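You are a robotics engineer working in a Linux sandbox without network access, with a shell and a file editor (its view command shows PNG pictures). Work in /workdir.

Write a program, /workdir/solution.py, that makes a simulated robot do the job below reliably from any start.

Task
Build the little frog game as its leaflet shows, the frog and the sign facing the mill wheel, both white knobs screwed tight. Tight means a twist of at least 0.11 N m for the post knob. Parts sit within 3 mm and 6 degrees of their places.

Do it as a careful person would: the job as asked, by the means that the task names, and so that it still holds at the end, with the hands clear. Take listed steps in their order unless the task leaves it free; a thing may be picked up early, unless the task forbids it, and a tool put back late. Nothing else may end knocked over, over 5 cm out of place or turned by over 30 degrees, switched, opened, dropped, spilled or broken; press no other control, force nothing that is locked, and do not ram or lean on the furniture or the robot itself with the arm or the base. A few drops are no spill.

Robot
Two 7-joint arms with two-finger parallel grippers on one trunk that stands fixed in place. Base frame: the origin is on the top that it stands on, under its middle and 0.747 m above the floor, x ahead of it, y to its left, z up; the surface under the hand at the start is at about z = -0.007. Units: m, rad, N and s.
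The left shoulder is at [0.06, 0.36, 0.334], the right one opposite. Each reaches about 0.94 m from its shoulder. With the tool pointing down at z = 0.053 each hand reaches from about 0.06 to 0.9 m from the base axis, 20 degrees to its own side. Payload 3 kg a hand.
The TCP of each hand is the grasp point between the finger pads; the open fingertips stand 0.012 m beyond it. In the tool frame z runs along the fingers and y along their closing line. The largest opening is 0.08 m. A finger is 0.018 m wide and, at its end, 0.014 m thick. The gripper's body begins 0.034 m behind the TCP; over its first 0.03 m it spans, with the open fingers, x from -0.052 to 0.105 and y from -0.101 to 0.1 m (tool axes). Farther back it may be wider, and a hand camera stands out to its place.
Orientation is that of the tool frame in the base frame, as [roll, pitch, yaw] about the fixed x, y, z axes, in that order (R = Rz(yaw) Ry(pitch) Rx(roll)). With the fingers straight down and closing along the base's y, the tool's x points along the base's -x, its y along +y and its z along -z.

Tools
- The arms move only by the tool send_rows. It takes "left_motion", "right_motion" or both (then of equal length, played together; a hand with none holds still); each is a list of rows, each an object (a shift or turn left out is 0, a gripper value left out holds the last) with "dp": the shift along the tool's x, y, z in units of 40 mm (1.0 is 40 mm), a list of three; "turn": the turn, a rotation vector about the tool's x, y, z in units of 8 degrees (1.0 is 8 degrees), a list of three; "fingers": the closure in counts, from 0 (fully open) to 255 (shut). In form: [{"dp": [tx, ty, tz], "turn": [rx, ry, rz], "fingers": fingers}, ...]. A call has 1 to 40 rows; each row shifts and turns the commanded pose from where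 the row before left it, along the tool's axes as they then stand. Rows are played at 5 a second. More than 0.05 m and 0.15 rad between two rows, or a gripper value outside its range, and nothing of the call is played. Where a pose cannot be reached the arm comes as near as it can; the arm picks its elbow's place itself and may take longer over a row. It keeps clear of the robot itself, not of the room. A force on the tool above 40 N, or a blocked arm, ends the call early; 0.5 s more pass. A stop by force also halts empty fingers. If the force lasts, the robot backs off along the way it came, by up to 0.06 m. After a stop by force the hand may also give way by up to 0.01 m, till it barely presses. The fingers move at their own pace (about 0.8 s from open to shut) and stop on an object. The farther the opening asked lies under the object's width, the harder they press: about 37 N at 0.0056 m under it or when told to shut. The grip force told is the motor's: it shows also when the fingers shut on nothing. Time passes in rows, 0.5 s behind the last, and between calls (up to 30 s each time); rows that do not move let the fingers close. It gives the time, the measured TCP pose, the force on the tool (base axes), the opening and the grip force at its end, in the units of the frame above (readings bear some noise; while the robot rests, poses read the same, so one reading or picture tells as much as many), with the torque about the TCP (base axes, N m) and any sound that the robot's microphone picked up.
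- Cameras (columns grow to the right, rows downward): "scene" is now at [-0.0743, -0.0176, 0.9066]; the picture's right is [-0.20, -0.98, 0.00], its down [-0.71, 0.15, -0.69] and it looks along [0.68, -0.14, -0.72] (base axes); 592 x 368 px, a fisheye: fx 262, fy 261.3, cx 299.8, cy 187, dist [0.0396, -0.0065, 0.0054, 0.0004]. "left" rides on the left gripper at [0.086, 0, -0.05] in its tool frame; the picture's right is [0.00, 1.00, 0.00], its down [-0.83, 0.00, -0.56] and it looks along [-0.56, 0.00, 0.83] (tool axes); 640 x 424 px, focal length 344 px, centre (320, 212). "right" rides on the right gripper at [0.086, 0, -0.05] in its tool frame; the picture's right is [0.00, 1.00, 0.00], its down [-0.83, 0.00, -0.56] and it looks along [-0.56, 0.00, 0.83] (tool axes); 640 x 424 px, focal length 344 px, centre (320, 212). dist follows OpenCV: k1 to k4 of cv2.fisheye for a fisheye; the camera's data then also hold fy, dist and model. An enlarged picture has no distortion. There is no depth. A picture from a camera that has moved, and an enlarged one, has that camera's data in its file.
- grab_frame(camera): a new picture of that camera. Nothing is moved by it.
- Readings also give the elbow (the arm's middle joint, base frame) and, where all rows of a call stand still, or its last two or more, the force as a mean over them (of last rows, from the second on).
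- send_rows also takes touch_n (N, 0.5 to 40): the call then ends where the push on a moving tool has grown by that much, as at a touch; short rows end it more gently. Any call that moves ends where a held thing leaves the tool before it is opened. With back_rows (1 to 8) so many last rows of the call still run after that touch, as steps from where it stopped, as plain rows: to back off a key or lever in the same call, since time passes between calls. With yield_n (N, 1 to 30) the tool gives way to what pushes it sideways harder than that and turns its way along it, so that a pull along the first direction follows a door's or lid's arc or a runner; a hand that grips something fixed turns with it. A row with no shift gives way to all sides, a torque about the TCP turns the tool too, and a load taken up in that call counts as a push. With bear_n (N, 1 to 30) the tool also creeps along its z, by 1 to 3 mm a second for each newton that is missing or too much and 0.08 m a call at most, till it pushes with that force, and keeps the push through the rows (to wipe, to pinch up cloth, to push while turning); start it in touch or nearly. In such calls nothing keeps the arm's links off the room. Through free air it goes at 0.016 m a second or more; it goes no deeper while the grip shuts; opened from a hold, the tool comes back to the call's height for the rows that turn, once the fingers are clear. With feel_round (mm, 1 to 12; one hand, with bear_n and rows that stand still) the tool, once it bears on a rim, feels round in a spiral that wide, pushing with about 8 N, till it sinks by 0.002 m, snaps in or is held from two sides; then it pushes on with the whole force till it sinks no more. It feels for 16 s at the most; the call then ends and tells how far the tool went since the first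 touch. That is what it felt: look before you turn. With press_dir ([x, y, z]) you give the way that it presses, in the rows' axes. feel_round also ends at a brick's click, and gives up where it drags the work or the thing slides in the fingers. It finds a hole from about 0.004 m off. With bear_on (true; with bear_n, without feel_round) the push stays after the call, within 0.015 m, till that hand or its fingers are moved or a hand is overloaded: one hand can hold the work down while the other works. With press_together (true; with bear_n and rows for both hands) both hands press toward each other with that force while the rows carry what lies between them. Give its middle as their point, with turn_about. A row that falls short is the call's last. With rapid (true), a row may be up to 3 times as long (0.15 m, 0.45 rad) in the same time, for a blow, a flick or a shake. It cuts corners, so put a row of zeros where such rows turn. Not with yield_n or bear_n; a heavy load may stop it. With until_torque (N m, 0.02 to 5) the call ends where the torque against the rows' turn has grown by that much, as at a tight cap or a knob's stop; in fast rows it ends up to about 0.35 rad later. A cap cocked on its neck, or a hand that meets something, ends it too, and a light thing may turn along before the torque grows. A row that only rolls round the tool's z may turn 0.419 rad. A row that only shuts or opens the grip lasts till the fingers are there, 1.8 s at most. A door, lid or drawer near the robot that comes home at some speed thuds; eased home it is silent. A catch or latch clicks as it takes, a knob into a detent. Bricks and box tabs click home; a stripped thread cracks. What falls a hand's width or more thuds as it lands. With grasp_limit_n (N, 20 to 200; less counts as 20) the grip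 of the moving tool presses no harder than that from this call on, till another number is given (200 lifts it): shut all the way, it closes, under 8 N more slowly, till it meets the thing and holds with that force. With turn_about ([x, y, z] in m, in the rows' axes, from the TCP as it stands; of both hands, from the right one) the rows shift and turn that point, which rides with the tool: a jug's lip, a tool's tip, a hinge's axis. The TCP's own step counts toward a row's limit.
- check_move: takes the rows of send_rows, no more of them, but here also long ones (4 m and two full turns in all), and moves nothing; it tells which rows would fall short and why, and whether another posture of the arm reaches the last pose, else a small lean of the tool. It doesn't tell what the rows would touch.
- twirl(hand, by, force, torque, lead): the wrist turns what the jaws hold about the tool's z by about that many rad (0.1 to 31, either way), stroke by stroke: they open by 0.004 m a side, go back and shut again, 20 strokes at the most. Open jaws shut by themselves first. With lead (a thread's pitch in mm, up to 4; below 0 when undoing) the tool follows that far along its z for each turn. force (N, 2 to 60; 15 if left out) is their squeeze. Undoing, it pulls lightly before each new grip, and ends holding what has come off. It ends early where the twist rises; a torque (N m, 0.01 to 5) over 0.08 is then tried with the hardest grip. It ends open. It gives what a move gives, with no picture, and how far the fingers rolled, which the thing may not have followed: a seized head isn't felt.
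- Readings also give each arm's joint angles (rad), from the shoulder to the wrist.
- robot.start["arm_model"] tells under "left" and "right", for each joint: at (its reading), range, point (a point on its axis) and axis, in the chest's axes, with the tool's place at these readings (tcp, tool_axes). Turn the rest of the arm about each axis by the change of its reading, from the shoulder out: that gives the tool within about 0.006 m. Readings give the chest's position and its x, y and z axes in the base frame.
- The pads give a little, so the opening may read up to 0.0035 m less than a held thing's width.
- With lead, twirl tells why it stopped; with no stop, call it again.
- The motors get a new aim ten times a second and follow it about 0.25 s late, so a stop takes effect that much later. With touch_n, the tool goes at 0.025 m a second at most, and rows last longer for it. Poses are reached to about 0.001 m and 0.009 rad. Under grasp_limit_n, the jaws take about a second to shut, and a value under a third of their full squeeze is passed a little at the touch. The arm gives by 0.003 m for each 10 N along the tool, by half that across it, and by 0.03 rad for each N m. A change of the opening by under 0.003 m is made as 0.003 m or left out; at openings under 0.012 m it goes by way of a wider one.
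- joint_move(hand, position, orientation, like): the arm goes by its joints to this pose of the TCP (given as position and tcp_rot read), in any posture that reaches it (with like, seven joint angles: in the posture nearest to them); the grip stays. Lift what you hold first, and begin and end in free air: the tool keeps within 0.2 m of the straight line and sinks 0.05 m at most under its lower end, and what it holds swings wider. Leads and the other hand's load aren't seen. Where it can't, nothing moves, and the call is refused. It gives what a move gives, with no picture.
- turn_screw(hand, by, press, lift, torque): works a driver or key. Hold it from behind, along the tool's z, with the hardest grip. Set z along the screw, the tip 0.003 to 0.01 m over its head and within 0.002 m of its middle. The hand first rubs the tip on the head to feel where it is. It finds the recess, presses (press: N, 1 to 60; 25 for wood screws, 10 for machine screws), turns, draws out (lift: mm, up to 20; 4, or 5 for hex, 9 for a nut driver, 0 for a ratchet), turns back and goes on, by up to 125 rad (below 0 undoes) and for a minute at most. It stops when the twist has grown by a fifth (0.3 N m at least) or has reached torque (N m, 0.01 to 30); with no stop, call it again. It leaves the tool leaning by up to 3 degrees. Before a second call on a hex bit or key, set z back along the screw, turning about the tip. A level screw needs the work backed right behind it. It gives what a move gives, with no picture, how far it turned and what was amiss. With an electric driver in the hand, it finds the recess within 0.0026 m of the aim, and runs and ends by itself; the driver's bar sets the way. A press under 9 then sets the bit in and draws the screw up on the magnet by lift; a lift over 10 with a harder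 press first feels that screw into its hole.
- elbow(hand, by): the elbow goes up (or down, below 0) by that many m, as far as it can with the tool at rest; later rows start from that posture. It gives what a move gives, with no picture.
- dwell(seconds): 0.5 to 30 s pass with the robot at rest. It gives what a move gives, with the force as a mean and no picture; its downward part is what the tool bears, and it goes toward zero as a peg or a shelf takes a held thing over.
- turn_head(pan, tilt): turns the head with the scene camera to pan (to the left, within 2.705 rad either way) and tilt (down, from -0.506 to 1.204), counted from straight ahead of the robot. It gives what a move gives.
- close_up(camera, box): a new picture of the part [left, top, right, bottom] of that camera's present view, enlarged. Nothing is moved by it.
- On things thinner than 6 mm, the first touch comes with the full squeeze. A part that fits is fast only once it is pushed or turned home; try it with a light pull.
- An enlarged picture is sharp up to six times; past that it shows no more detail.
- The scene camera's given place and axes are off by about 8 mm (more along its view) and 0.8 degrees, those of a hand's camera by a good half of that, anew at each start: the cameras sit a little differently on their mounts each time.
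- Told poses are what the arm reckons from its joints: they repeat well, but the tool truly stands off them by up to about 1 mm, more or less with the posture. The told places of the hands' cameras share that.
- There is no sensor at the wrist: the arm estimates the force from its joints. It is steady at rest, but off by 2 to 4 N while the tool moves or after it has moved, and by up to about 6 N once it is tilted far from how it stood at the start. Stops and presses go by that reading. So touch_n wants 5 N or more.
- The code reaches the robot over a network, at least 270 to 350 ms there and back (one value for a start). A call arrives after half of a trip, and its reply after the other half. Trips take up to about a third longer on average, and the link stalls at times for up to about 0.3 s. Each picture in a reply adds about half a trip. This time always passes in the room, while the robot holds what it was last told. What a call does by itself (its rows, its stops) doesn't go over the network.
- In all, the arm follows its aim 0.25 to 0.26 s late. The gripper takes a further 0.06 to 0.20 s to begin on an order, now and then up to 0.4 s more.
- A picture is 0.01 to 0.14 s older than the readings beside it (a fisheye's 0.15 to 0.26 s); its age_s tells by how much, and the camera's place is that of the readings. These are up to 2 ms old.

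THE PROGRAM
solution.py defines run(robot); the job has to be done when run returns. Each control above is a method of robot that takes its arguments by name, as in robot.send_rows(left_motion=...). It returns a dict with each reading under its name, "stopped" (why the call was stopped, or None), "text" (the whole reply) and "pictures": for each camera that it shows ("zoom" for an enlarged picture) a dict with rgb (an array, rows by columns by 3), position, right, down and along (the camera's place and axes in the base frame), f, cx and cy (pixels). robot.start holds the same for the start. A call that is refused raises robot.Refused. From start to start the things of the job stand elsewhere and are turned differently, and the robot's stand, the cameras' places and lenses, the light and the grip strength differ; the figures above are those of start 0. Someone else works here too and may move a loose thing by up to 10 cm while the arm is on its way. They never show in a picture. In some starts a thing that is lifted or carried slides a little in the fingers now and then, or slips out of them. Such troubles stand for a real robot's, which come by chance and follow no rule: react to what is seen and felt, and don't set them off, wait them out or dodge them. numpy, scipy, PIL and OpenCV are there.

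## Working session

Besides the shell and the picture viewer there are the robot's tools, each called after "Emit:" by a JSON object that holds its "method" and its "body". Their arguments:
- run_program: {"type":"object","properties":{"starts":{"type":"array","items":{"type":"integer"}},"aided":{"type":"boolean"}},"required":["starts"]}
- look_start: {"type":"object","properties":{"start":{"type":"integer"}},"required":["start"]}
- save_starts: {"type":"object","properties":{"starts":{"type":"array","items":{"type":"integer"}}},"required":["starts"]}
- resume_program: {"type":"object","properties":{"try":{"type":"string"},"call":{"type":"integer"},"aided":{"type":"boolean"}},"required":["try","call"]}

Start 0 reads:
time_s: 0.0
left_position: [0.6083, 0.2055, 0.3222]
left_tcp_rot: [-3.141, 0.0, 3.141]
left_ft_force: [0.0, -0.1, -0.1]
left_ft_torque: [0.01, 0.0, 0.0]
left_grip_width: 0.0801
left_gripper_force: 0.0
left_joint angles: [0.164, 0.075, 0.113, 2.002, -0.009, 1.065, 0.281]
left_elbow: [0.1619, 0.334, 0.6429]
right_position: [0.582, -0.3449, 0.2959]
right_tcp_rot: [-3.141, 0.0, -3.141]
right_ft_force: [-0.1, 0.0, 0.1]
right_ft_torque: [0.0, -0.03, 0.0]
right_grip_width: 0.0801
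right_gripper_force: 0.1
right_joint angles: [0.03, -0.037, 0.0, 2.21, 0.0, 0.967, 0.028]
right_elbow: [0.131, -0.3578, 0.653]
chest position: [-0.0, -0.0, 0.334]
chest axes: [[1.0, 0.0, 0.0], [0.0, 1.0, 0.0], [0.0, 0.0, 1.0]]
head pan, tilt: [-0.202, 0.808]
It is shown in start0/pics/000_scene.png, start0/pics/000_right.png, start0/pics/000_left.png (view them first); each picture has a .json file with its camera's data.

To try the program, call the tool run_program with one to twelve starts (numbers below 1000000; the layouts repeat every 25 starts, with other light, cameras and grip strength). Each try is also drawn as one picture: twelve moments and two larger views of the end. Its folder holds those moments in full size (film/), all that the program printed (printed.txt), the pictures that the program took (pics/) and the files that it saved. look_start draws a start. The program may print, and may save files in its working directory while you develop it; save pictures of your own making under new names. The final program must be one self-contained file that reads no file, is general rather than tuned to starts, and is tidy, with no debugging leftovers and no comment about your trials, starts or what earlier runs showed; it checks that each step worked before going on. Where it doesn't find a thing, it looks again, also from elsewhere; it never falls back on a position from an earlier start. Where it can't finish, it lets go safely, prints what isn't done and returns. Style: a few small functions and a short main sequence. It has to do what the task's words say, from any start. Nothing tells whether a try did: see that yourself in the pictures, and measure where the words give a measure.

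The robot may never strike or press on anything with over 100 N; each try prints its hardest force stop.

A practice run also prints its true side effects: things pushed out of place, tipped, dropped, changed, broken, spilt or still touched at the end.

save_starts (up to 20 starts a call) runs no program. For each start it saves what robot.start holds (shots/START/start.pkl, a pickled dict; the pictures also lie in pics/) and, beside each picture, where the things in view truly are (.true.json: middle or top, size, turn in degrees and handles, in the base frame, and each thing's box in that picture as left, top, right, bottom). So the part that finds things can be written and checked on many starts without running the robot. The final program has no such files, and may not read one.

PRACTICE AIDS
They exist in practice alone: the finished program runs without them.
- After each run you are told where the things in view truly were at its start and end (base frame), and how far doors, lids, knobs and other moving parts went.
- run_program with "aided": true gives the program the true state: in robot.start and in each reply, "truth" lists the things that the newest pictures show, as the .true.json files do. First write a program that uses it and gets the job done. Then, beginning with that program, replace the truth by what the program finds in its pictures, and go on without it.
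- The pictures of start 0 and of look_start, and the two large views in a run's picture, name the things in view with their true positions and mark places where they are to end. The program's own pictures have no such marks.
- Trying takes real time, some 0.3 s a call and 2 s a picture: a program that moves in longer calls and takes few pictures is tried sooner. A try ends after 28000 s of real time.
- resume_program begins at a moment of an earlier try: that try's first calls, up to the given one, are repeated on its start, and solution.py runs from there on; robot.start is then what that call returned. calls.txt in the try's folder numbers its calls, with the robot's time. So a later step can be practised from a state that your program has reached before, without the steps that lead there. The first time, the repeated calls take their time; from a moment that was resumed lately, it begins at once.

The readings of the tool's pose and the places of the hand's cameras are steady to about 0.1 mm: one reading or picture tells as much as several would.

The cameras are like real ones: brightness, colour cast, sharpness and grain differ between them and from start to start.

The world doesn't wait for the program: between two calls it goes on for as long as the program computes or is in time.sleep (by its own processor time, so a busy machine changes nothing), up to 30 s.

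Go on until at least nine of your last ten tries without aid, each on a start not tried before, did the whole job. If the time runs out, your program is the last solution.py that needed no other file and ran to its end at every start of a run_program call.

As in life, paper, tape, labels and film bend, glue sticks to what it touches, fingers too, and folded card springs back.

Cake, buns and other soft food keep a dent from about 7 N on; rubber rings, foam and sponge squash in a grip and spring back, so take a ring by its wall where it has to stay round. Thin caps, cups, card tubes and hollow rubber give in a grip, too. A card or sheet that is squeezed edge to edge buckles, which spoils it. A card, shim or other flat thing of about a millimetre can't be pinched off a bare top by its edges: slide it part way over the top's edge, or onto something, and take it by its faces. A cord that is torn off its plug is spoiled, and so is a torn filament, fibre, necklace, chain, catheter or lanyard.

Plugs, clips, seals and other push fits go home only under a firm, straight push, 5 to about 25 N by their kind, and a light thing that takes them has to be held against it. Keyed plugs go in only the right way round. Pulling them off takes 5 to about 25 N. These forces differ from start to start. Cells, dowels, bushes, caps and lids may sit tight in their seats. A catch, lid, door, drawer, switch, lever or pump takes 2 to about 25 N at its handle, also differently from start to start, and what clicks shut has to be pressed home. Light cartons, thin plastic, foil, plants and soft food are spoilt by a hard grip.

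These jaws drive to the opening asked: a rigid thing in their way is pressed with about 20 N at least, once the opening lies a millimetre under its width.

```bash
cd /workdir; ls -laR . | head -50; cat start0/pics/*.json; nproc; python3 -c "import cv2, scipy, numpy; print(cv2.__version__, scipy.__version__, numpy.__version__)"
```

```text
.:
total 16
drwxr-xr-x  4 agent agent 4096 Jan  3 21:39 .
drwxr-xr-x 22 root  root  4096 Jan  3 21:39 ..
drwxr-xr-x  2 agent agent 4096 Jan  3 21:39 pics
drwxr-xr-x  3 agent agent 4096 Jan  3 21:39 start0

./pics:
total 8
drwxr-xr-x 2 agent agent 4096 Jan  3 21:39 .
drwxr-xr-x 4 agent agent 4096 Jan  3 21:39 ..

./start0:
total 12
drwxr-xr-x 3 agent agent 4096 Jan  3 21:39 .
drwxr-xr-x 4 agent agent 4096 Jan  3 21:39 ..
drwxr-xr-x 2 agent agent 4096 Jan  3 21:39 pics

./start0/pics:
total 1196
drwxr-xr-x 2 agent agent   4096 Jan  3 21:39 .
drwxr-xr-x 3 agent agent   4096 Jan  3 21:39 ..
-rw-r--r-- 1 agent agent    196 Jan  1  1970 000_left.json
-rw-r--r-- 1 agent agent 432152 Jan  1  1970 000_left.png
-rw-r--r-- 1 agent agent    198 Jan  1  1970 000_right.json
-rw-r--r-- 1 agent agent 389157 Jan  1  1970 000_right.png
-rw-r--r-- 1 agent agent    277 Jan  1  1970 000_scene.json
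-rw-r--r-- 1 agent agent 374774 Jan  1  1970 000_scene.png
{"position": [0.523, 0.2057, 0.3726], "right": [0.0015, 1.0, -0.0003], "down": [0.8268, -0.0011, 0.5626], "along": [0.5626, -0.0011, -0.8268], "f": 344.3, "cx": 320.0, "cy": 212.0, "age_s": 0.052}{"position": [0.4954, -0.3442, 0.3455], "right": [0.0007, 1.0, -0.0005], "down": [0.8266, -0.0003, 0.5628], "along": [0.5628, -0.0008, -0.8266], "f": 344.3, "cx": 320.0, "cy": 212.0, "age_s": 0.042}{"position": [-0.0743, -0.0176, 0.9066], "right": [-0.2005, -0.9797, 0.0], "down": [-0.7089, 0.1451, -0.6903], "along": [0.6763, -0.1384, -0.7235], "f": 262.0, "cx": 299.8, "cy": 187.0, "fy": 261.3, "dist": [0.0396, -0.0065, 0.0054, 0.0004], "model": "fisheye", "age_s": 0.186}2
4.12.0 1.16.1 2.3.5
```

View /workdir/start0/pics/000_scene.png

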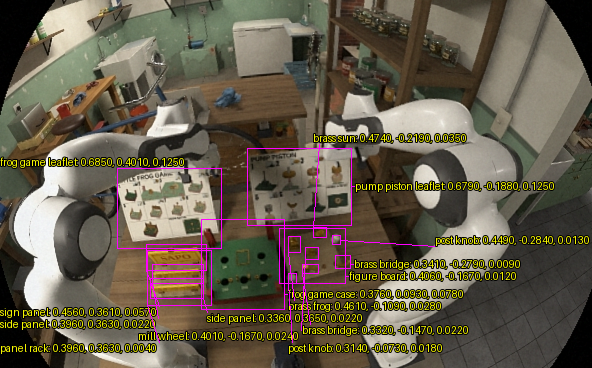

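View /workdir/start0/pics/000_right.png

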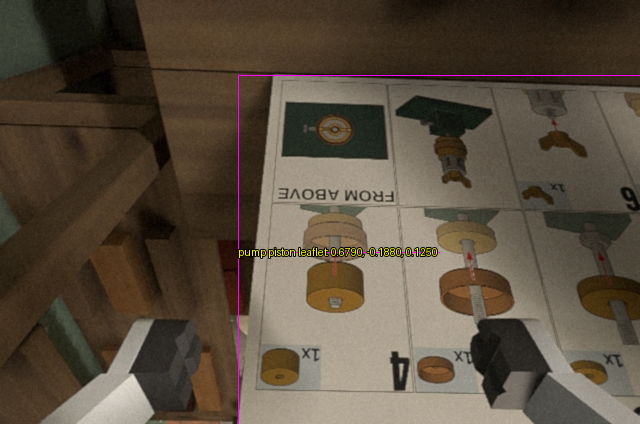

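View /workdir/start0/pics/000_left.png

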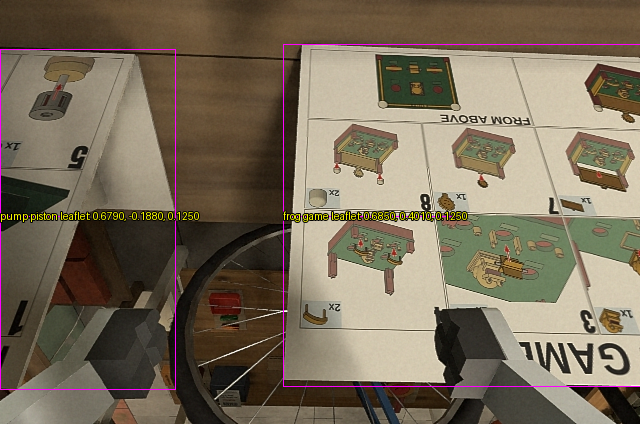

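Emit:
{"method": "save_starts", "body": {"starts": [0,1,2,3,4,5,6,7,8,9,10,11]}}

```text
shots/0: start.pkl, pics/000_scene.true.json, pics/000_right.true.json, pics/000_left.true.json
shots/1: start.pkl, pics/000_scene.true.json, pics/000_right.true.json, pics/000_left.true.json
shots/2: start.pkl, pics/000_scene.true.json, pics/000_right.true.json, pics/000_left.true.json
shots/3: start.pkl, pics/000_scene.true.json, pics/000_right.true.json, pics/000_left.true.json
shots/4: start.pkl, pics/000_scene.true.json, pics/000_right.true.json, pics/000_left.true.json
shots/5: start.pkl, pics/000_scene.true.json, pics/000_right.true.json, pics/000_left.true.json
shots/6: start.pkl, pics/000_scene.true.json, pics/000_right.true.json, pics/000_left.true.json
shots/7: start.pkl, pics/000_scene.true.json, pics/000_right.true.json, pics/000_left.true.json
shots/8: start.pkl, pics/000_scene.true.json, pics/000_right.true.json, pics/000_left.true.json
shots/9: start.pkl, pics/000_scene.true.json, pics/000_right.true.json, pics/000_left.true.json
shots/10: start.pkl, pics/000_scene.true.json, pics/000_right.true.json, pics/000_left.true.json
shots/11: start.pkl, pics/000_scene.true.json, pics/000_right.true.json, pics/000_left.true.json
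```

```bash
cd /workdir; ls shots/0/pics; cat shots/0/pics/000_scene.true.json; echo; python3 -c "
import pickle
d=pickle.load(open('shots/0/start.pkl','rb'))
for k,v in d.items():
    if k!='pictures': print(k, v)
    else:
        for c,p in v.items(): print(c,{a:(b if a!='rgb' else b.shape) for a,b in p.items()})
"
```

```text
000_left.json
000_left.png
000_left.true.json
000_right.json
000_right.png
000_right.true.json
000_scene.json
000_scene.png
000_scene.true.json
{"time_s": 0.0, "things": [{"name": "frog game case", "centre": [0.376, 0.093, 0.078], "size": [0.26, 0.24, 0.171], "yaw": -92.0, "tilt": 0, "foot_top_z": [-0.007, 0.164], "box": [201, 219, 284, 309]}, {"name": "sign panel", "centre": [0.456, 0.361, 0.057], "size": [0.213, 0.012, 0.11], "yaw": -92.0, "tilt": 0, "foot_top_z": [0.002, 0.112], "box": [146, 244, 206, 270]}, {"name": "side panel", "centre": [0.336, 0.365, 0.022], "size": [0.194, 0.01, 0.04], "yaw": -92.0, "tilt": 0, "foot_top_z": [0.002, 0.042], "box": [150, 278, 203, 298]}, {"name": "side panel", "centre": [0.396, 0.363, 0.022], "size": [0.194, 0.01, 0.04], "yaw": -92.0, "tilt": 0, "foot_top_z": [0.002, 0.042], "box": [152, 264, 203, 283]}, {"name": "brass frog", "centre": [0.461, -0.109, 0.028], "size": [0.04, 0.056, 0.053], "yaw": -87.0, "tilt": 0, "foot_top_z": [0.002, 0.055], "box": [288, 236, 300, 252]}, {"name": "brass bridge", "centre": [0.332, -0.147, 0.022], "size": [0.056, 0.014, 0.041], "yaw": -114.0, "tilt": 0, "foot_top_z": [0.002, 0.043], "box": [302, 264, 318, 273]}, {"name": "brass bridge", "centre": [0.341, -0.279, 0.009], "size": [0.056, 0.014, 0.041], "yaw": 108.0, "tilt": 97, "foot_top_z": [-0.008, 0.027], "box": [335, 255, 350, 268]}, {"name": "mill wheel", "centre": [0.401, -0.167, 0.024], "size": [0.054, 0.038, 0.038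], "yaw": -87.0, "tilt": 15, "foot_top_z": [0.001, 0.047], "box": [305, 247, 318, 259]}, {"name": "brass sun", "centre": [0.474, -0.219, 0.035], "size": [0.052, 0.008, 0.066], "yaw": -87.0, "tilt": 0, "foot_top_z": [0.002, 0.068], "box": [313, 227, 326, 237]}, {"name": "post knob", "centre": [0.314, -0.073, 0.018], "size": [0.032, 0.032, 0.032], "yaw": 88.0, "tilt": 0, "foot_top_z": [0.002, 0.034], "box": [288, 273, 296, 283]}, {"name": "post knob", "centre": [0.449, -0.284, 0.013], "size": [0.032, 0.032, 0.032], "yaw": 179.0, "tilt": 22, "foot_top_z": [-0.008, 0.034], "box": [332, 235, 340, 244]}, {"name": "pump piston leaflet", "centre": [0.679, -0.188, 0.125], "size": [0.42, 0.193, 0.265], "yaw": -92.0, "tilt": 0, "foot_top_z": [-0.007, 0.258], "box": [247, 148, 351, 225]}, {"name": "frog game leaflet", "centre": [0.685, 0.401, 0.125], "size": [0.42, 0.193, 0.265], "yaw": -92.0, "tilt": 0, "foot_top_z": [-0.007, 0.258], "box": [117, 168, 221, 248]}, {"name": "figure board", "centre": [0.406, -0.167, 0.012], "size": [0.21, 0.2, 0.038], "yaw": -87.0, "tilt": 0, "foot_top_z": [-0.007, 0.031], "box": [279, 228, 345, 283]}, {"name": "panel rack", "centre": [0.396, 0.363, 0.004], "size": [0.23, 0.17, 0.023], "yaw": -92.0, "tilt": 0, "foot_top_z": [-0.007, 0.016], "box": [147, 250, 211, 305]}]}
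stopped None
text time_s: 0.0
left_position: [0.6083, 0.2055, 0.3222]
left_tcp_rot: [-3.141, 0.0, 3.141]
left_ft_force: [0.0, -0.1, -0.1]
left_ft_torque: [0.01, 0.0, 0.0]
left_grip_width: 0.0801
left_gripper_force: 0.0
left_joint angles: [0.164, 0.075, 0.113, 2.002, -0.009, 1.065, 0.281]
left_elbow: [0.1619, 0.334, 0.6429]
right_position: [0.582, -0.3449, 0.2959]
right_tcp_rot: [-3.141, 0.0, -3.141]
right_ft_force: [-0.1, 0.0, 0.1]
right_ft_torque: [0.0, -0.03, 0.0]
right_grip_width: 0.0801
right_gripper_force: 0.1
right_joint angles: [0.03, -0.037, 0.0, 2.21, 0.0, 0.967, 0.028]
right_elbow: [0.131, -0.3578, 0.653]
chest position: [-0.0, -0.0, 0.334]
chest axes: [[1.0, 0.0, 0.0], [0.0, 1.0, 0.0], [0.0, 0.0, 1.0]]
head pan, tilt: [-0.202, 0.808]
time_s 0.0
left_position [0.6083, 0.2055, 0.3222]
left_tcp_rot [-3.141, 0.0, 3.141]
left_ft_force [0.0, -0.1, -0.1]
left_ft_torque [0.01, 0.0, 0.0]
left_grip_width 0.0801
left_gripper_force 0.0
left_joint angles [0.164, 0.075, 0.113, 2.002, -0.009, 1.065, 0.281]
left_elbow [0.1619, 0.334, 0.6429]
right_position [0.582, -0.3449, 0.2959]
right_tcp_rot [-3.141, 0.0, -3.141]
right_ft_force [-0.1, 0.0, 0.1]
right_ft_torque [0.0, -0.03, 0.0]
right_grip_width 0.0801
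right_gripper_force 0.1
right_joint angles [0.03, -0.037, 0.0, 2.21, 0.0, 0.967, 0.028]
right_elbow [0.131, -0.3578, 0.653]
chest position [-0.0, -0.0, 0.334]
chest axes [[1.0, 0.0, 0.0], [0.0, 1.0, 0.0], [0.0, 0.0, 1.0]]
head pan, tilt [-0.202, 0.808]
scene {'position': array([-0.0743, -0.0176,  0.9066]), 'right': array([-0.2005, -0.9797,  0.    ]), 'down': array([-0.7089,  0.1451, -0.6903]), 'along': array([ 0.6763, -0.1384, -0.7235]), 'f': 262.0, 'cx': 299.8, 'cy': 187.0, 'fy': 261.3, 'dist': array([ 0.0396, -0.0065,  0.0054,  0.0004]), 'model': 'fisheye', 'age_s': 0.186, 'rgb': (368, 592, 3)}
right {'position': array([ 0.4954, -0.3442,  0.3455]), 'right': array([ 7.e-04,  1.e+00, -5.e-04]), 'down': array([ 8.266e-01, -3.000e-04,  5.628e-01]), 'along': array([ 5.628e-01, -8.000e-04, -8.266e-01]), 'f': 344.3, 'cx': 320.0, 'cy': 212.0, 'age_s': 0.042, 'rgb': (424, 640, 3)}
left {'position': array([0.523 , 0.2057, 0.3726]), 'right': array([ 1.5e-03,  1.0e+00, -3.0e-04]), 'down': array([ 0.8268, -0.0011,  0.5626]), 'along': array([ 0.5626, -0.0011, -0.8268]), 'f': 344.3, 'cx': 320.0, 'cy': 212.0, 'age_s': 0.052, 'rgb': (424, 640, 3)}
arm_model {'left': {'at': [0.16336, 0.07487, 0.11362, 2.00172, -0.00942, 1.06552, 0.28082], 'range': [[-2.86234, 2.86234], [-1.72788, 1.72788], [-2.86234, 2.86234], [0.10472, 3.03687], [-2.86234, 2.86234], [-0.57596, 3.12414], [-3.64774, 2.07694]], 'point': [[0.06, 0.36, 0.0], [0.06, 0.36, 0.0], [0.0833, 0.3562, 0.3152], [0.1624, 0.3336, 0.309], [0.5238, 0.23, 0.1953], [0.5238, 0.23, 0.1953], [0.6084, 0.2055, 0.0883]], 'axis': [[0.0, 0.0, -1.0], [0.1626, 0.9867, 0.0], [-0.0738, 0.0122, -0.9972], [0.2732, 0.9619, -0.0085], [-0.8406, 0.243, 0.4841], [0.2776, 0.9607, -0.0002], [0.0001, 0.0002, 1.0]], 'slides': [False, False, False, False, False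, False, False], 'tcp': [0.6083, 0.2055, -0.0117], 'tool_axes': [[-1.0, 0.0004, 0.0001], [0.0004, 1.0, -0.0002], [-0.0001, -0.0002, -1.0]]}, 'right': {'at': [0.0295, -0.03595, -0.0007, 2.21028, -0.00017, 0.96726, 0.02862], 'range': [[-2.86234, 2.86234], [-1.72788, 1.72788], [-2.86234, 2.86234], [0.10472, 3.03687], [-2.86234, 2.86234], [-0.57596, 3.12414], [-3.64774, 2.07694]], 'point': [[0.06, -0.36, 0.0], [0.06, -0.36, 0.0], [0.0486, -0.3603, 0.3158], [0.1311, -0.358, 0.3188], [0.4939, -0.3475, 0.1688], [0.4939, -0.3475, 0.1688], [0.5819, -0.3449, 0.0618]], 'axis': [[0.0, 0.0, 1.0], [-0.0295, 0.9996, 0.0], [-0.0359, -0.0011, 0.9994], [-0.0289, 0.9996, 0.0], [0.823, 0.0238, -0.5675], [-0.029, 0.9996, -0.0001], [0.0001, -0.0001, -1.0]], 'slides': [False, False, False, False, False, False, False], 'tcp': [0.5819, -0.3449, -0.0382], 'tool_axes': [[-1.0, -0.0004, -0.0001], [-0.0004, 1.0, -0.0001], [0.0001, -0.0001, -1.0]]}}
```

```bash
cd /workdir; mkdir -p v; python3 -c "
import pickle, numpy as np, cv2
ims=[]
for s in range(12):
    d=pickle.load(open(f'shots/{s}/start.pkl','rb'))
    ims.append(d['pictures']['scene']['rgb'])
    print(s,d['left_position'],d['right_position'],d['head pan, tilt'] if 'head pan, tilt' in d else None, d['pictures']['scene']['position'])
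g=np.vstack([np.hstack(ims[i*3:i*3+3]) for i in range(4)])
cv2.imwrite('v/grid.png',g[:,:,::-1])
"
```

```text
0 [0.6083, 0.2055, 0.3222] [0.582, -0.3449, 0.2959] [-0.202, 0.808] [-0.0743 -0.0176  0.9066]
1 [0.4819, -0.0486, 0.3741] [0.429, -0.3904, 0.3518] [-0.478, 0.876] [-0.0858 -0.0384  0.9009]
2 [0.5539, 0.085, 0.3589] [0.5045, -0.3582, 0.28] [0.25, 1.201] [-0.1021  0.0147  0.8774]
3 [0.5565, 0.058, 0.3218] [0.4261, -0.4137, 0.347] [0.403, 1.201] [-0.1051  0.0234  0.8774]
4 [0.6162, 0.1518, 0.3547] [0.5161, -0.252, 0.2925] [0.543, 0.932] [-0.0915  0.0413  0.8963]
5 [0.5017, 0.2059, 0.3094] [0.4366, -0.2767, 0.3451] [-0.014, 1.201] [-0.1003 -0.0009  0.8774]
6 [0.6681, 0.0223, 0.2789] [0.4563, -0.3878, 0.3618] [-0.335, 1.134] [-0.0985 -0.0214  0.8815]
7 [0.4934, 0.1682, 0.3524] [0.5236, -0.36, 0.3477] [-0.312, 1.201] [-0.1032 -0.0184  0.8774]
8 [0.5567, 0.0923, 0.3095] [0.5073, -0.3757, 0.2618] [-0.361, 1.173] [-0.102  -0.0219  0.8791]
9 [0.6079, 0.1571, 0.3519] [0.5717, -0.3494, 0.3263] [0.182, 1.201] [-0.1013  0.0108  0.8774]
10 [0.6699, 0.0496, 0.2639] [0.4425, -0.5052, 0.3281] [-0.061, 1.018] [-0.086  -0.0044  0.8897]
11 [0.5233, 0.149, 0.3553] [0.6058, -0.2116, 0.2733] [0.129, 0.756] [-0.0705  0.0117  0.9113]
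```

View /workdir/v/grid.png

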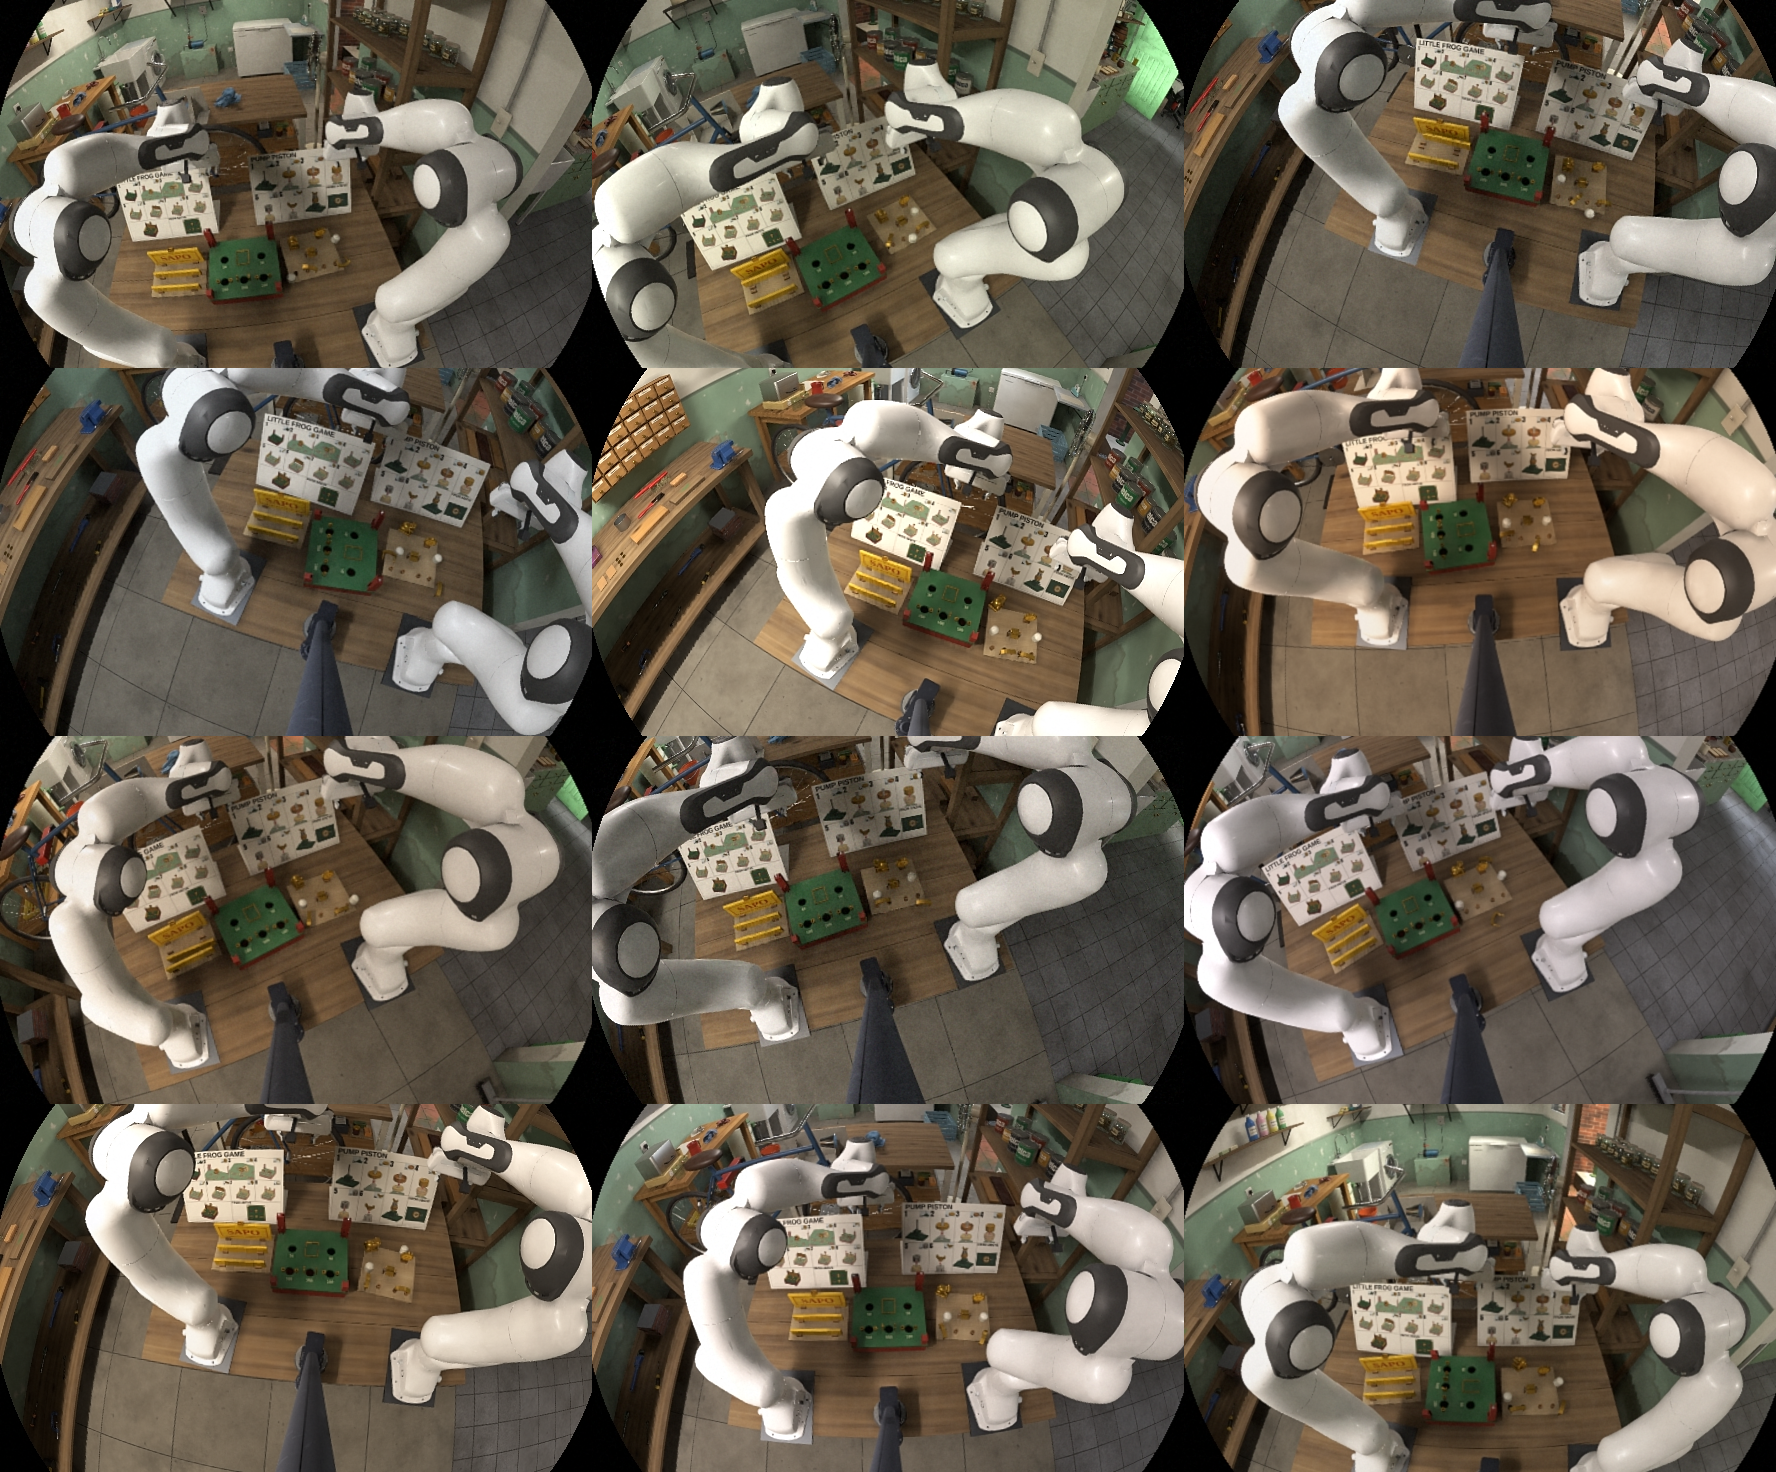

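```bash
cd /workdir; python3 -c "
import json
for s in range(12):
    d=json.load(open(f'shots/{s}/pics/000_scene.true.json'))
    print('--',s)
    for t in d['things']:
        print('  ',t['name'].ljust(20),t['centre'],t['yaw'],t['tilt'],t['foot_top_z'], t['size'] if s<2 or 'case' in t['name'] else '', {k:v for k,v in t.items() if k not in ('name','centre','size','yaw','tilt','foot_top_z','box')} or '')
"
```

```text
-- 0
   frog game case       [0.376, 0.093, 0.078] -92.0 0 [-0.007, 0.164] [0.26, 0.24, 0.171] 
   sign panel           [0.456, 0.361, 0.057] -92.0 0 [0.002, 0.112] [0.213, 0.012, 0.11] 
   side panel           [0.336, 0.365, 0.022] -92.0 0 [0.002, 0.042] [0.194, 0.01, 0.04] 
   side panel           [0.396, 0.363, 0.022] -92.0 0 [0.002, 0.042] [0.194, 0.01, 0.04] 
   brass frog           [0.461, -0.109, 0.028] -87.0 0 [0.002, 0.055] [0.04, 0.056, 0.053] 
   brass bridge         [0.332, -0.147, 0.022] -114.0 0 [0.002, 0.043] [0.056, 0.014, 0.041] 
   brass bridge         [0.341, -0.279, 0.009] 108.0 97 [-0.008, 0.027] [0.056, 0.014, 0.041] 
   mill wheel           [0.401, -0.167, 0.024] -87.0 15 [0.001, 0.047] [0.054, 0.038, 0.038] 
   brass sun            [0.474, -0.219, 0.035] -87.0 0 [0.002, 0.068] [0.052, 0.008, 0.066] 
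   post knob            [0.314, -0.073, 0.018] 88.0 0 [0.002, 0.034] [0.032, 0.032, 0.032] 
   post knob            [0.449, -0.284, 0.013] 179.0 22 [-0.008, 0.034] [0.032, 0.032, 0.032] 
   pump piston leaflet  [0.679, -0.188, 0.125] -92.0 0 [-0.007, 0.258] [0.42, 0.193, 0.265] 
   frog game leaflet    [0.685, 0.401, 0.125] -92.0 0 [-0.007, 0.258] [0.42, 0.193, 0.265] 
   figure board         [0.406, -0.167, 0.012] -87.0 0 [-0.007, 0.031] [0.21, 0.2, 0.038] 
   panel rack           [0.396, 0.363, 0.004] -92.0 0 [-0.007, 0.016] [0.23, 0.17, 0.023] 
-- 1
   frog game case       [0.317, -0.026, 0.084] -86.0 0 [-0.002, 0.169] [0.26, 0.24, 0.171] 
   sign panel           [0.428, 0.245, 0.062] -89.0 0 [0.007, 0.117] [0.213, 0.012, 0.11] 
   side panel           [0.308, 0.243, 0.027] -89.0 0 [0.007, 0.047] [0.194, 0.01, 0.04] 
   side panel           [0.397, 0.247, 0.027] -89.0 0 [0.007, 0.047] [0.194, 0.01, 0.04] 
   brass frog           [0.441, -0.259, 0.034] -87.0 0 [0.007, 0.06] [0.04, 0.056, 0.053] 
   brass bridge         [0.323, -0.234, 0.028] -43.0 0 [0.007, 0.048] [0.056, 0.014, 0.041] 
   brass bridge         [0.318, -0.375, 0.028] -87.0 0 [0.007, 0.048] [0.056, 0.014, 0.041] 
   mill wheel           [0.38, -0.317, 0.029] -87.0 15 [0.006, 0.053] [0.054, 0.038, 0.038] 
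   brass sun            [0.453, -0.368, 0.04] -87.0 0 [0.007, 0.073] [0.052, 0.008, 0.066] 
   post knob            [0.298, -0.319, 0.023] -174.0 0 [0.007, 0.039] [0.032, 0.032, 0.032] 
   post knob            [0.4, -0.387, 0.023] 77.0 0 [0.007, 0.039] [0.032, 0.032, 0.032] 
   figure board         [0.386, -0.317, 0.017] -87.0 0 [-0.002, 0.036] [0.21, 0.2, 0.038] 
   pump piston leaflet  [0.678, -0.292, 0.131] -89.0 0 [-0.002, 0.263] [0.42, 0.193, 0.265] 
-- 2
   frog game case       [0.316, 0.041, 0.084] -90.0 0 [-0.001, 0.17] [0.26, 0.24, 0.171] 
   sign panel           [0.394, 0.314, 0.063] -90.0 0 [0.008, 0.118]  
   side panel           [0.274, 0.313, 0.028] -90.0 0 [0.008, 0.048]  
   side panel           [0.367, 0.291, 0.028] 88.0 0 [0.008, 0.048]  
   brass frog           [0.381, -0.174, 0.034] -88.0 0 [0.008, 0.061]  
   brass bridge         [0.25, -0.218, 0.028] 142.0 0 [0.008, 0.049]  
   brass bridge         [0.26, -0.324, 0.024] 95.0 11 [-0.002, 0.049]  
   mill wheel           [0.32, -0.231, 0.03] -88.0 15 [0.007, 0.053]  
   brass sun            [0.392, -0.284, 0.041] -88.0 0 [0.008, 0.074]  
   post knob            [0.318, -0.153, 0.024] -88.0 0 [0.008, 0.04]  
   post knob            [0.213, -0.277, 0.019] -92.0 22 [-0.002, 0.041]  
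   pump piston leaflet  [0.595, -0.243, 0.131] -93.0 0 [-0.001, 0.264]  
   frog game leaflet    [0.595, 0.277, 0.131] -94.0 0 [-0.001, 0.264]  
   figure board         [0.325, -0.231, 0.018] -88.0 0 [-0.001, 0.037]  
-- 3
   frog game case       [0.268, 0.02, 0.078] -167.0 0 [-0.008, 0.163] [0.26, 0.24, 0.171] 
   sign panel           [0.373, 0.296, 0.056] -84.0 0 [0.001, 0.111]  
   side panel           [0.254, 0.283, 0.021] -84.0 0 [0.001, 0.041]  
   side panel           [0.313, 0.289, 0.021] -84.0 0 [0.001, 0.041]  
   brass frog           [0.48, -0.188, 0.025] -14.0 16 [-0.008, 0.058]  
   brass bridge         [0.338, -0.148, 0.008] 94.0 90 [0.001, 0.015]  
   brass bridge         [0.282, -0.363, 0.013] -179.0 0 [-0.008, 0.033]  
   mill wheel           [0.367, -0.238, 0.023] -84.0 15 [0.0, 0.047]  
   brass sun            [0.444, -0.285, 0.034] -84.0 0 [0.001, 0.067]  
   post knob            [0.369, -0.179, 0.017] 0.0 0 [0.001, 0.033]  
   post knob            [0.402, -0.337, 0.017] 174.0 0 [0.001, 0.033]  
   frog game leaflet    [0.549, 0.248, 0.125] -90.0 0 [-0.008, 0.257]  
   pump piston leaflet  [0.676, -0.213, 0.125] -84.0 0 [-0.008, 0.257]  
   figure board         [0.373, -0.237, 0.011] -84.0 0 [-0.008, 0.03]  
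-- 4
   frog game case       [0.361, 0.077, 0.082] -82.0 0 [-0.003, 0.168] [0.26, 0.24, 0.171] 
   sign panel           [0.381, 0.351, 0.061] -83.0 0 [0.006, 0.116]  
   side panel           [0.261, 0.337, 0.026] -83.0 0 [0.006, 0.046]  
   side panel           [0.321, 0.344, 0.026] -83.0 0 [0.006, 0.046]  
   brass frog           [0.474, -0.098, 0.03] 64.0 15 [-0.005, 0.064]  
   brass bridge         [0.299, -0.197, 0.026] -66.0 0 [0.006, 0.047]  
   brass bridge         [0.315, -0.271, 0.026] 98.0 0 [0.006, 0.047]  
   mill wheel           [0.38, -0.199, 0.028] -75.0 15 [0.005, 0.051]  
   brass sun            [0.462, -0.233, 0.039] -75.0 0 [0.006, 0.072]  
   post knob            [0.36, -0.124, 0.022] -75.0 0 [0.006, 0.038]  
   post knob            [0.411, -0.292, 0.022] 139.0 0 [0.006, 0.038]  
   pump piston leaflet  [0.684, -0.158, 0.129] -83.0 0 [-0.003, 0.262]  
   figure board         [0.385, -0.197, 0.016] -75.0 0 [-0.003, 0.035]  
   frog game leaflet    [0.581, 0.387, 0.129] -87.0 0 [-0.003, 0.262]  
-- 5
   frog game case       [0.313, 0.101, 0.077] -170.0 0 [-0.008, 0.163] [0.26, 0.24, 0.171] 
   sign panel           [0.401, 0.375, 0.056] -83.0 0 [0.001, 0.111]  
   side panel           [0.282, 0.36, 0.021] -83.0 0 [0.001, 0.041]  
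   side panel           [0.341, 0.368, 0.021] -83.0 0 [0.001, 0.041]  
   brass frog           [0.471, -0.097, 0.027] -129.0 0 [0.001, 0.054]  
   brass bridge         [0.316, -0.083, 0.021] 106.0 0 [0.001, 0.042]  
   brass bridge         [0.28, -0.191, 0.017] -24.0 12 [-0.009, 0.043]  
   mill wheel           [0.378, -0.161, 0.023] -85.0 15 [0.0, 0.046]  
   brass sun            [0.453, -0.21, 0.034] -85.0 0 [0.001, 0.067]  
   post knob            [0.371, -0.084, 0.017] -85.0 0 [0.001, 0.033]  
   post knob            [0.386, -0.239, 0.017] -85.0 0 [0.001, 0.033]  
   frog game leaflet    [0.56, 0.329, 0.125] -87.0 0 [-0.008, 0.257]  
   figure board         [0.383, -0.161, 0.011] -85.0 0 [-0.008, 0.03]  
   panel rack           [0.341, 0.368, 0.003] -83.0 0 [-0.008, 0.015]  
   pump piston leaflet  [0.686, -0.142, 0.125] -85.0 0 [-0.008, 0.257]  
-- 6
   frog game case       [0.317, -0.002, 0.081] -80.0 0 [-0.005, 0.166] [0.26, 0.24, 0.171] 
   sign panel           [0.388, 0.284, 0.059] -82.0 0 [0.004, 0.114]  
   side panel           [0.269, 0.268, 0.024] -82.0 0 [0.004, 0.044]  
   side panel           [0.303, 0.258, 0.024] -86.0 0 [0.004, 0.044]  
   brass frog           [0.443, -0.202, 0.031] -76.0 0 [0.004, 0.057]  
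   brass bridge         [0.274, -0.186, 0.025] -23.0 0 [0.004, 0.045]  
   brass bridge         [0.264, -0.31, 0.025] 94.0 0 [0.004, 0.045]  
   mill wheel           [0.348, -0.266, 0.027] -88.0 15 [0.003, 0.05]  
   brass sun            [0.42, -0.319, 0.037] -88.0 0 [0.004, 0.07]  
   post knob            [0.346, -0.188, 0.02] -88.0 0 [0.004, 0.036]  
   post knob            [0.299, -0.384, 0.017] 155.0 27 [-0.007, 0.041]  
   pump piston leaflet  [0.67, -0.237, 0.128] -84.0 0 [-0.005, 0.261]  
   frog game leaflet    [0.583, 0.297, 0.128] -86.0 0 [-0.005, 0.261]  
   figure board         [0.353, -0.266, 0.014] -88.0 0 [-0.005, 0.033]  
-- 7
   frog game case       [0.323, 0.101, 0.077] -87.0 0 [-0.008, 0.163] [0.26, 0.24, 0.171] 
   sign panel           [0.41, 0.368, 0.056] -91.0 0 [0.001, 0.111]  
   side panel           [0.29, 0.37, 0.021] -91.0 0 [0.001, 0.041]  
   side panel           [0.35, 0.369, 0.021] -91.0 0 [0.001, 0.041]  
   brass frog           [0.431, -0.147, 0.027] 173.0 0 [0.001, 0.054]  
   brass bridge         [0.276, -0.108, 0.021] -93.0 0 [0.001, 0.042]  
   brass bridge         [0.23, -0.249, 0.012] 73.0 0 [-0.008, 0.033]  
   mill wheel           [0.338, -0.166, 0.023] -93.0 15 [0.0, 0.046]  
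   brass sun            [0.406, -0.224, 0.034] -93.0 0 [0.001, 0.067]  
   post knob            [0.314, -0.099, 0.017] 84.0 0 [0.001, 0.033]  
   post knob            [0.351, -0.244, 0.017] 19.0 0 [0.001, 0.033]  
   pump piston leaflet  [0.643, -0.177, 0.125] -91.0 0 [-0.008, 0.257]  
   frog game leaflet    [0.623, 0.423, 0.125] -97.0 0 [-0.008, 0.257]  
   panel rack           [0.35, 0.369, 0.003] -91.0 0 [-0.008, 0.015]  
   figure board         [0.343, -0.166, 0.011] -93.0 0 [-0.008, 0.03]  
-- 8
   frog game case       [0.355, 0.077, 0.077] -84.0 0 [-0.009, 0.162] [0.26, 0.24, 0.171] 
   sign panel           [0.418, 0.367, 0.055] -77.0 0 [0.0, 0.11]  
   side panel           [0.302, 0.34, 0.02] -77.0 0 [0.0, 0.04]  
   side panel           [0.36, 0.354, 0.02] -77.0 0 [0.0, 0.04]  
   brass frog           [0.503, -0.135, 0.024] 5.0 25 [-0.009, 0.056]  
   brass bridge         [0.248, -0.207, -0.002] -42.0 90 [-0.009, 0.005]  
   brass bridge         [0.507, -0.259, 0.012] -111.0 0 [-0.009, 0.032]  
   mill wheel           [0.388, -0.181, 0.023] -84.0 15 [-0.001, 0.046]  
   brass sun            [0.464, -0.228, 0.033] -84.0 0 [0.0, 0.066]  
   post knob            [0.347, -0.092, 0.016] 100.0 0 [0.0, 0.032]  
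   post knob            [0.418, -0.296, 0.012] -32.0 24 [-0.011, 0.036]  
   pump piston leaflet  [0.697, -0.158, 0.124] -84.0 0 [-0.009, 0.257]  
   figure board         [0.394, -0.181, 0.01] -84.0 0 [-0.009, 0.029]  
   frog game leaflet    [0.634, 0.399, 0.124] -85.0 0 [-0.009, 0.257]  
-- 9
   frog game case       [0.342, 0.062, 0.079] -84.0 0 [-0.007, 0.164] [0.26, 0.24, 0.171] 
   sign panel           [0.412, 0.334, 0.057] -83.0 0 [0.002, 0.112]  
   side panel           [0.293, 0.321, 0.022] -83.0 0 [0.002, 0.042]  
   side panel           [0.353, 0.327, 0.022] -83.0 0 [0.002, 0.042]  
   brass frog           [0.463, -0.156, 0.029] 22.0 0 [0.002, 0.055]  
   brass bridge         [0.304, -0.148, 0.023] 177.0 0 [0.002, 0.043]  
   brass bridge         [0.296, -0.282, 0.023] -94.0 0 [0.002, 0.043]  
   mill wheel           [0.363, -0.232, 0.025] -94.0 15 [0.001, 0.048]  
   brass sun            [0.43, -0.291, 0.035] -94.0 0 [0.002, 0.068]  
   post knob            [0.369, -0.154, 0.018] -94.0 0 [0.002, 0.034]  
   post knob            [0.477, -0.29, 0.015] -74.0 26 [-0.009, 0.038]  
   pump piston leaflet  [0.683, -0.173, 0.126] -84.0 0 [-0.007, 0.259]  
   frog game leaflet    [0.579, 0.423, 0.126] -84.0 0 [-0.007, 0.259]  
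   figure board         [0.369, -0.232, 0.012] -94.0 0 [-0.007, 0.031]  
-- 10
   frog game case       [0.341, -0.012, 0.079] -92.0 0 [-0.007, 0.164] [0.26, 0.24, 0.171] 
   sign panel           [0.418, 0.256, 0.057] -92.0 0 [0.002, 0.112]  
   side panel           [0.298, 0.259, 0.022] -92.0 0 [0.002, 0.042]  
   side panel           [0.358, 0.257, 0.022] -92.0 0 [0.002, 0.042]  
   brass frog           [0.453, -0.234, 0.029] -31.0 0 [0.002, 0.055]  
   brass bridge         [0.278, -0.205, 0.023] -169.0 0 [0.002, 0.043]  
   brass bridge         [0.242, -0.354, 0.019] 150.0 10 [-0.007, 0.044]  
   mill wheel           [0.339, -0.299, 0.025] -98.0 15 [0.001, 0.048]  
   brass sun            [0.401, -0.364, 0.035] -98.0 0 [0.002, 0.068]  
   post knob            [0.339, -0.233, 0.018] -79.0 0 [0.002, 0.034]  
   post knob            [0.328, -0.377, 0.018] -98.0 0 [0.002, 0.034]  
   frog game leaflet    [0.606, 0.281, 0.126] -92.0 0 [-0.007, 0.259]  
   pump piston leaflet  [0.647, -0.291, 0.126] -92.0 0 [-0.007, 0.259]  
   figure board         [0.345, -0.3, 0.012] -98.0 0 [-0.007, 0.031]  
-- 11
   frog game case       [0.321, 0.131, 0.079] -173.0 0 [-0.006, 0.165] [0.26, 0.24, 0.171] 
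   sign panel           [0.367, 0.423, 0.058] -74.0 0 [0.003, 0.113]  
   side panel           [0.252, 0.391, 0.023] -74.0 0 [0.003, 0.043]  
   side panel           [0.31, 0.407, 0.023] -74.0 0 [0.003, 0.043]  
   brass frog           [0.465, -0.075, 0.028] -139.0 16 [-0.007, 0.062]  
   brass bridge         [0.268, -0.076, 0.023] 104.0 0 [0.003, 0.044]  
   brass bridge         [0.29, -0.237, 0.014] -16.0 0 [-0.006, 0.035]  
   mill wheel           [0.354, -0.12, 0.025] -83.0 15 [0.002, 0.048]  
   brass sun            [0.43, -0.166, 0.036] -83.0 0 [0.003, 0.069]  
   post knob            [0.318, -0.037, 0.019] -173.0 0 [0.003, 0.035]  
   post knob            [0.399, -0.231, 0.015] 157.0 26 [-0.009, 0.039]  
   pump piston leaflet  [0.662, -0.094, 0.126] -83.0 0 [-0.006, 0.259]  
   figure board         [0.359, -0.119, 0.013] -83.0 0 [-0.006, 0.032]  
   frog game leaflet    [0.545, 0.417, 0.126] -86.0 0 [-0.006, 0.259]  
```

```bash
cd /workdir; cat > lib0.py <<'EOF'
import numpy as np, cv2, pickle, time
from scipy.spatial.transform import Rotation as Rot

def pose(r, hand):
    return np.array(r[hand+'_position'],float), Rot.from_euler('xyz', r[hand+'_tcp_rot']).as_matrix()
def down(yaw_deg=0.0, tilt=0.0):
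    R=np.array([[-1,0,0],[0,1,0],[0,0,-1.]])
    return Rot.from_euler('z',yaw_deg,degrees=True).as_matrix()@R@Rot.from_euler('y',tilt,degrees=True).as_matrix()
class B:
    def __init__(s,robot):
        s.robot=robot; s.r=robot.start
    def rows(s,hand,p,R,step=0.03,rs=0.12):
        p0,R0=pose(s.r,hand)
        rv=Rot.from_matrix(R0.T@R).as_rotvec()
        n=max(1,int(np.ceil(max(np.linalg.norm(p-p0)/step,np.linalg.norm(rv)/rs))))
        out=[];Rc=R0
        for i in range(n):
            out.append({'dp':list(Rc.T@(p-p0)/n/0.04),'turn':list(np.degrees(rv)/n/8)})
            Rc=Rc@Rot.from_rotvec(rv/n).as_matrix()
        return out
    def move(s,hand,p,R,**kw):
        p=np.array(p,float)
        rows=s.rows(hand,p,R,kw.pop('step',0.03))
        for i in range(0,len(rows),40):
            s.r=s.robot.send_rows(**{hand+'_motion':rows[i:i+40]},**kw)
            if s.r['stopped']: break
        p1,R1=pose(s.r,hand)
        print('move',hand,np.round(p,4),'err',np.round((p1-p)*1000,1),np.round(np.degrees(Rot.from_matrix(R.T@R1).as_rotvec()),2),s.r['stopped'],s.r['time_s'],list(s.r['pictures']))
        return s.r
EOF
cat lib0.py > solution.py; cat >> solution.py <<'EOF'
def run(robot):
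    b=B(robot)
    r=robot.turn_head(pan=0.1,tilt=1.0); b.r=r
    print(r['text'], list(r['pictures']))
    b.move('left',[0.45,0.40,0.35],down(0,-20))
    print(b.r['text'])
    r=robot.grab_frame(camera='left'); print(r['text'], r.keys())
    for box in ([100,50,320,200],[320,50,540,200],[100,200,320,350],[320,200,540,350]):
        r=robot.close_up(camera='left',box=box)
    print(r['text'], {k:(v if k!='rgb' else v.shape) for k,v in r['pictures']['zoom'].items()})
    r=robot.close_up(camera='scene',box=[180,120,420,270])
    print(r['text'], {k:(v if k!='rgb' else v.shape) for k,v in r['pictures']['zoom'].items()})
    b.move('right',[0.40,-0.17,0.22],down(0,20))
    r=robot.grab_frame(camera='right')
    b.move('right',[0.38,0.09,0.28],down(0,20))
    r=robot.grab_frame(camera='right')
    b.move('left',[0.38,0.40,0.22],down(0,10))
    r=robot.grab_frame(camera='left')
EOF
```

```text
(no output)
```

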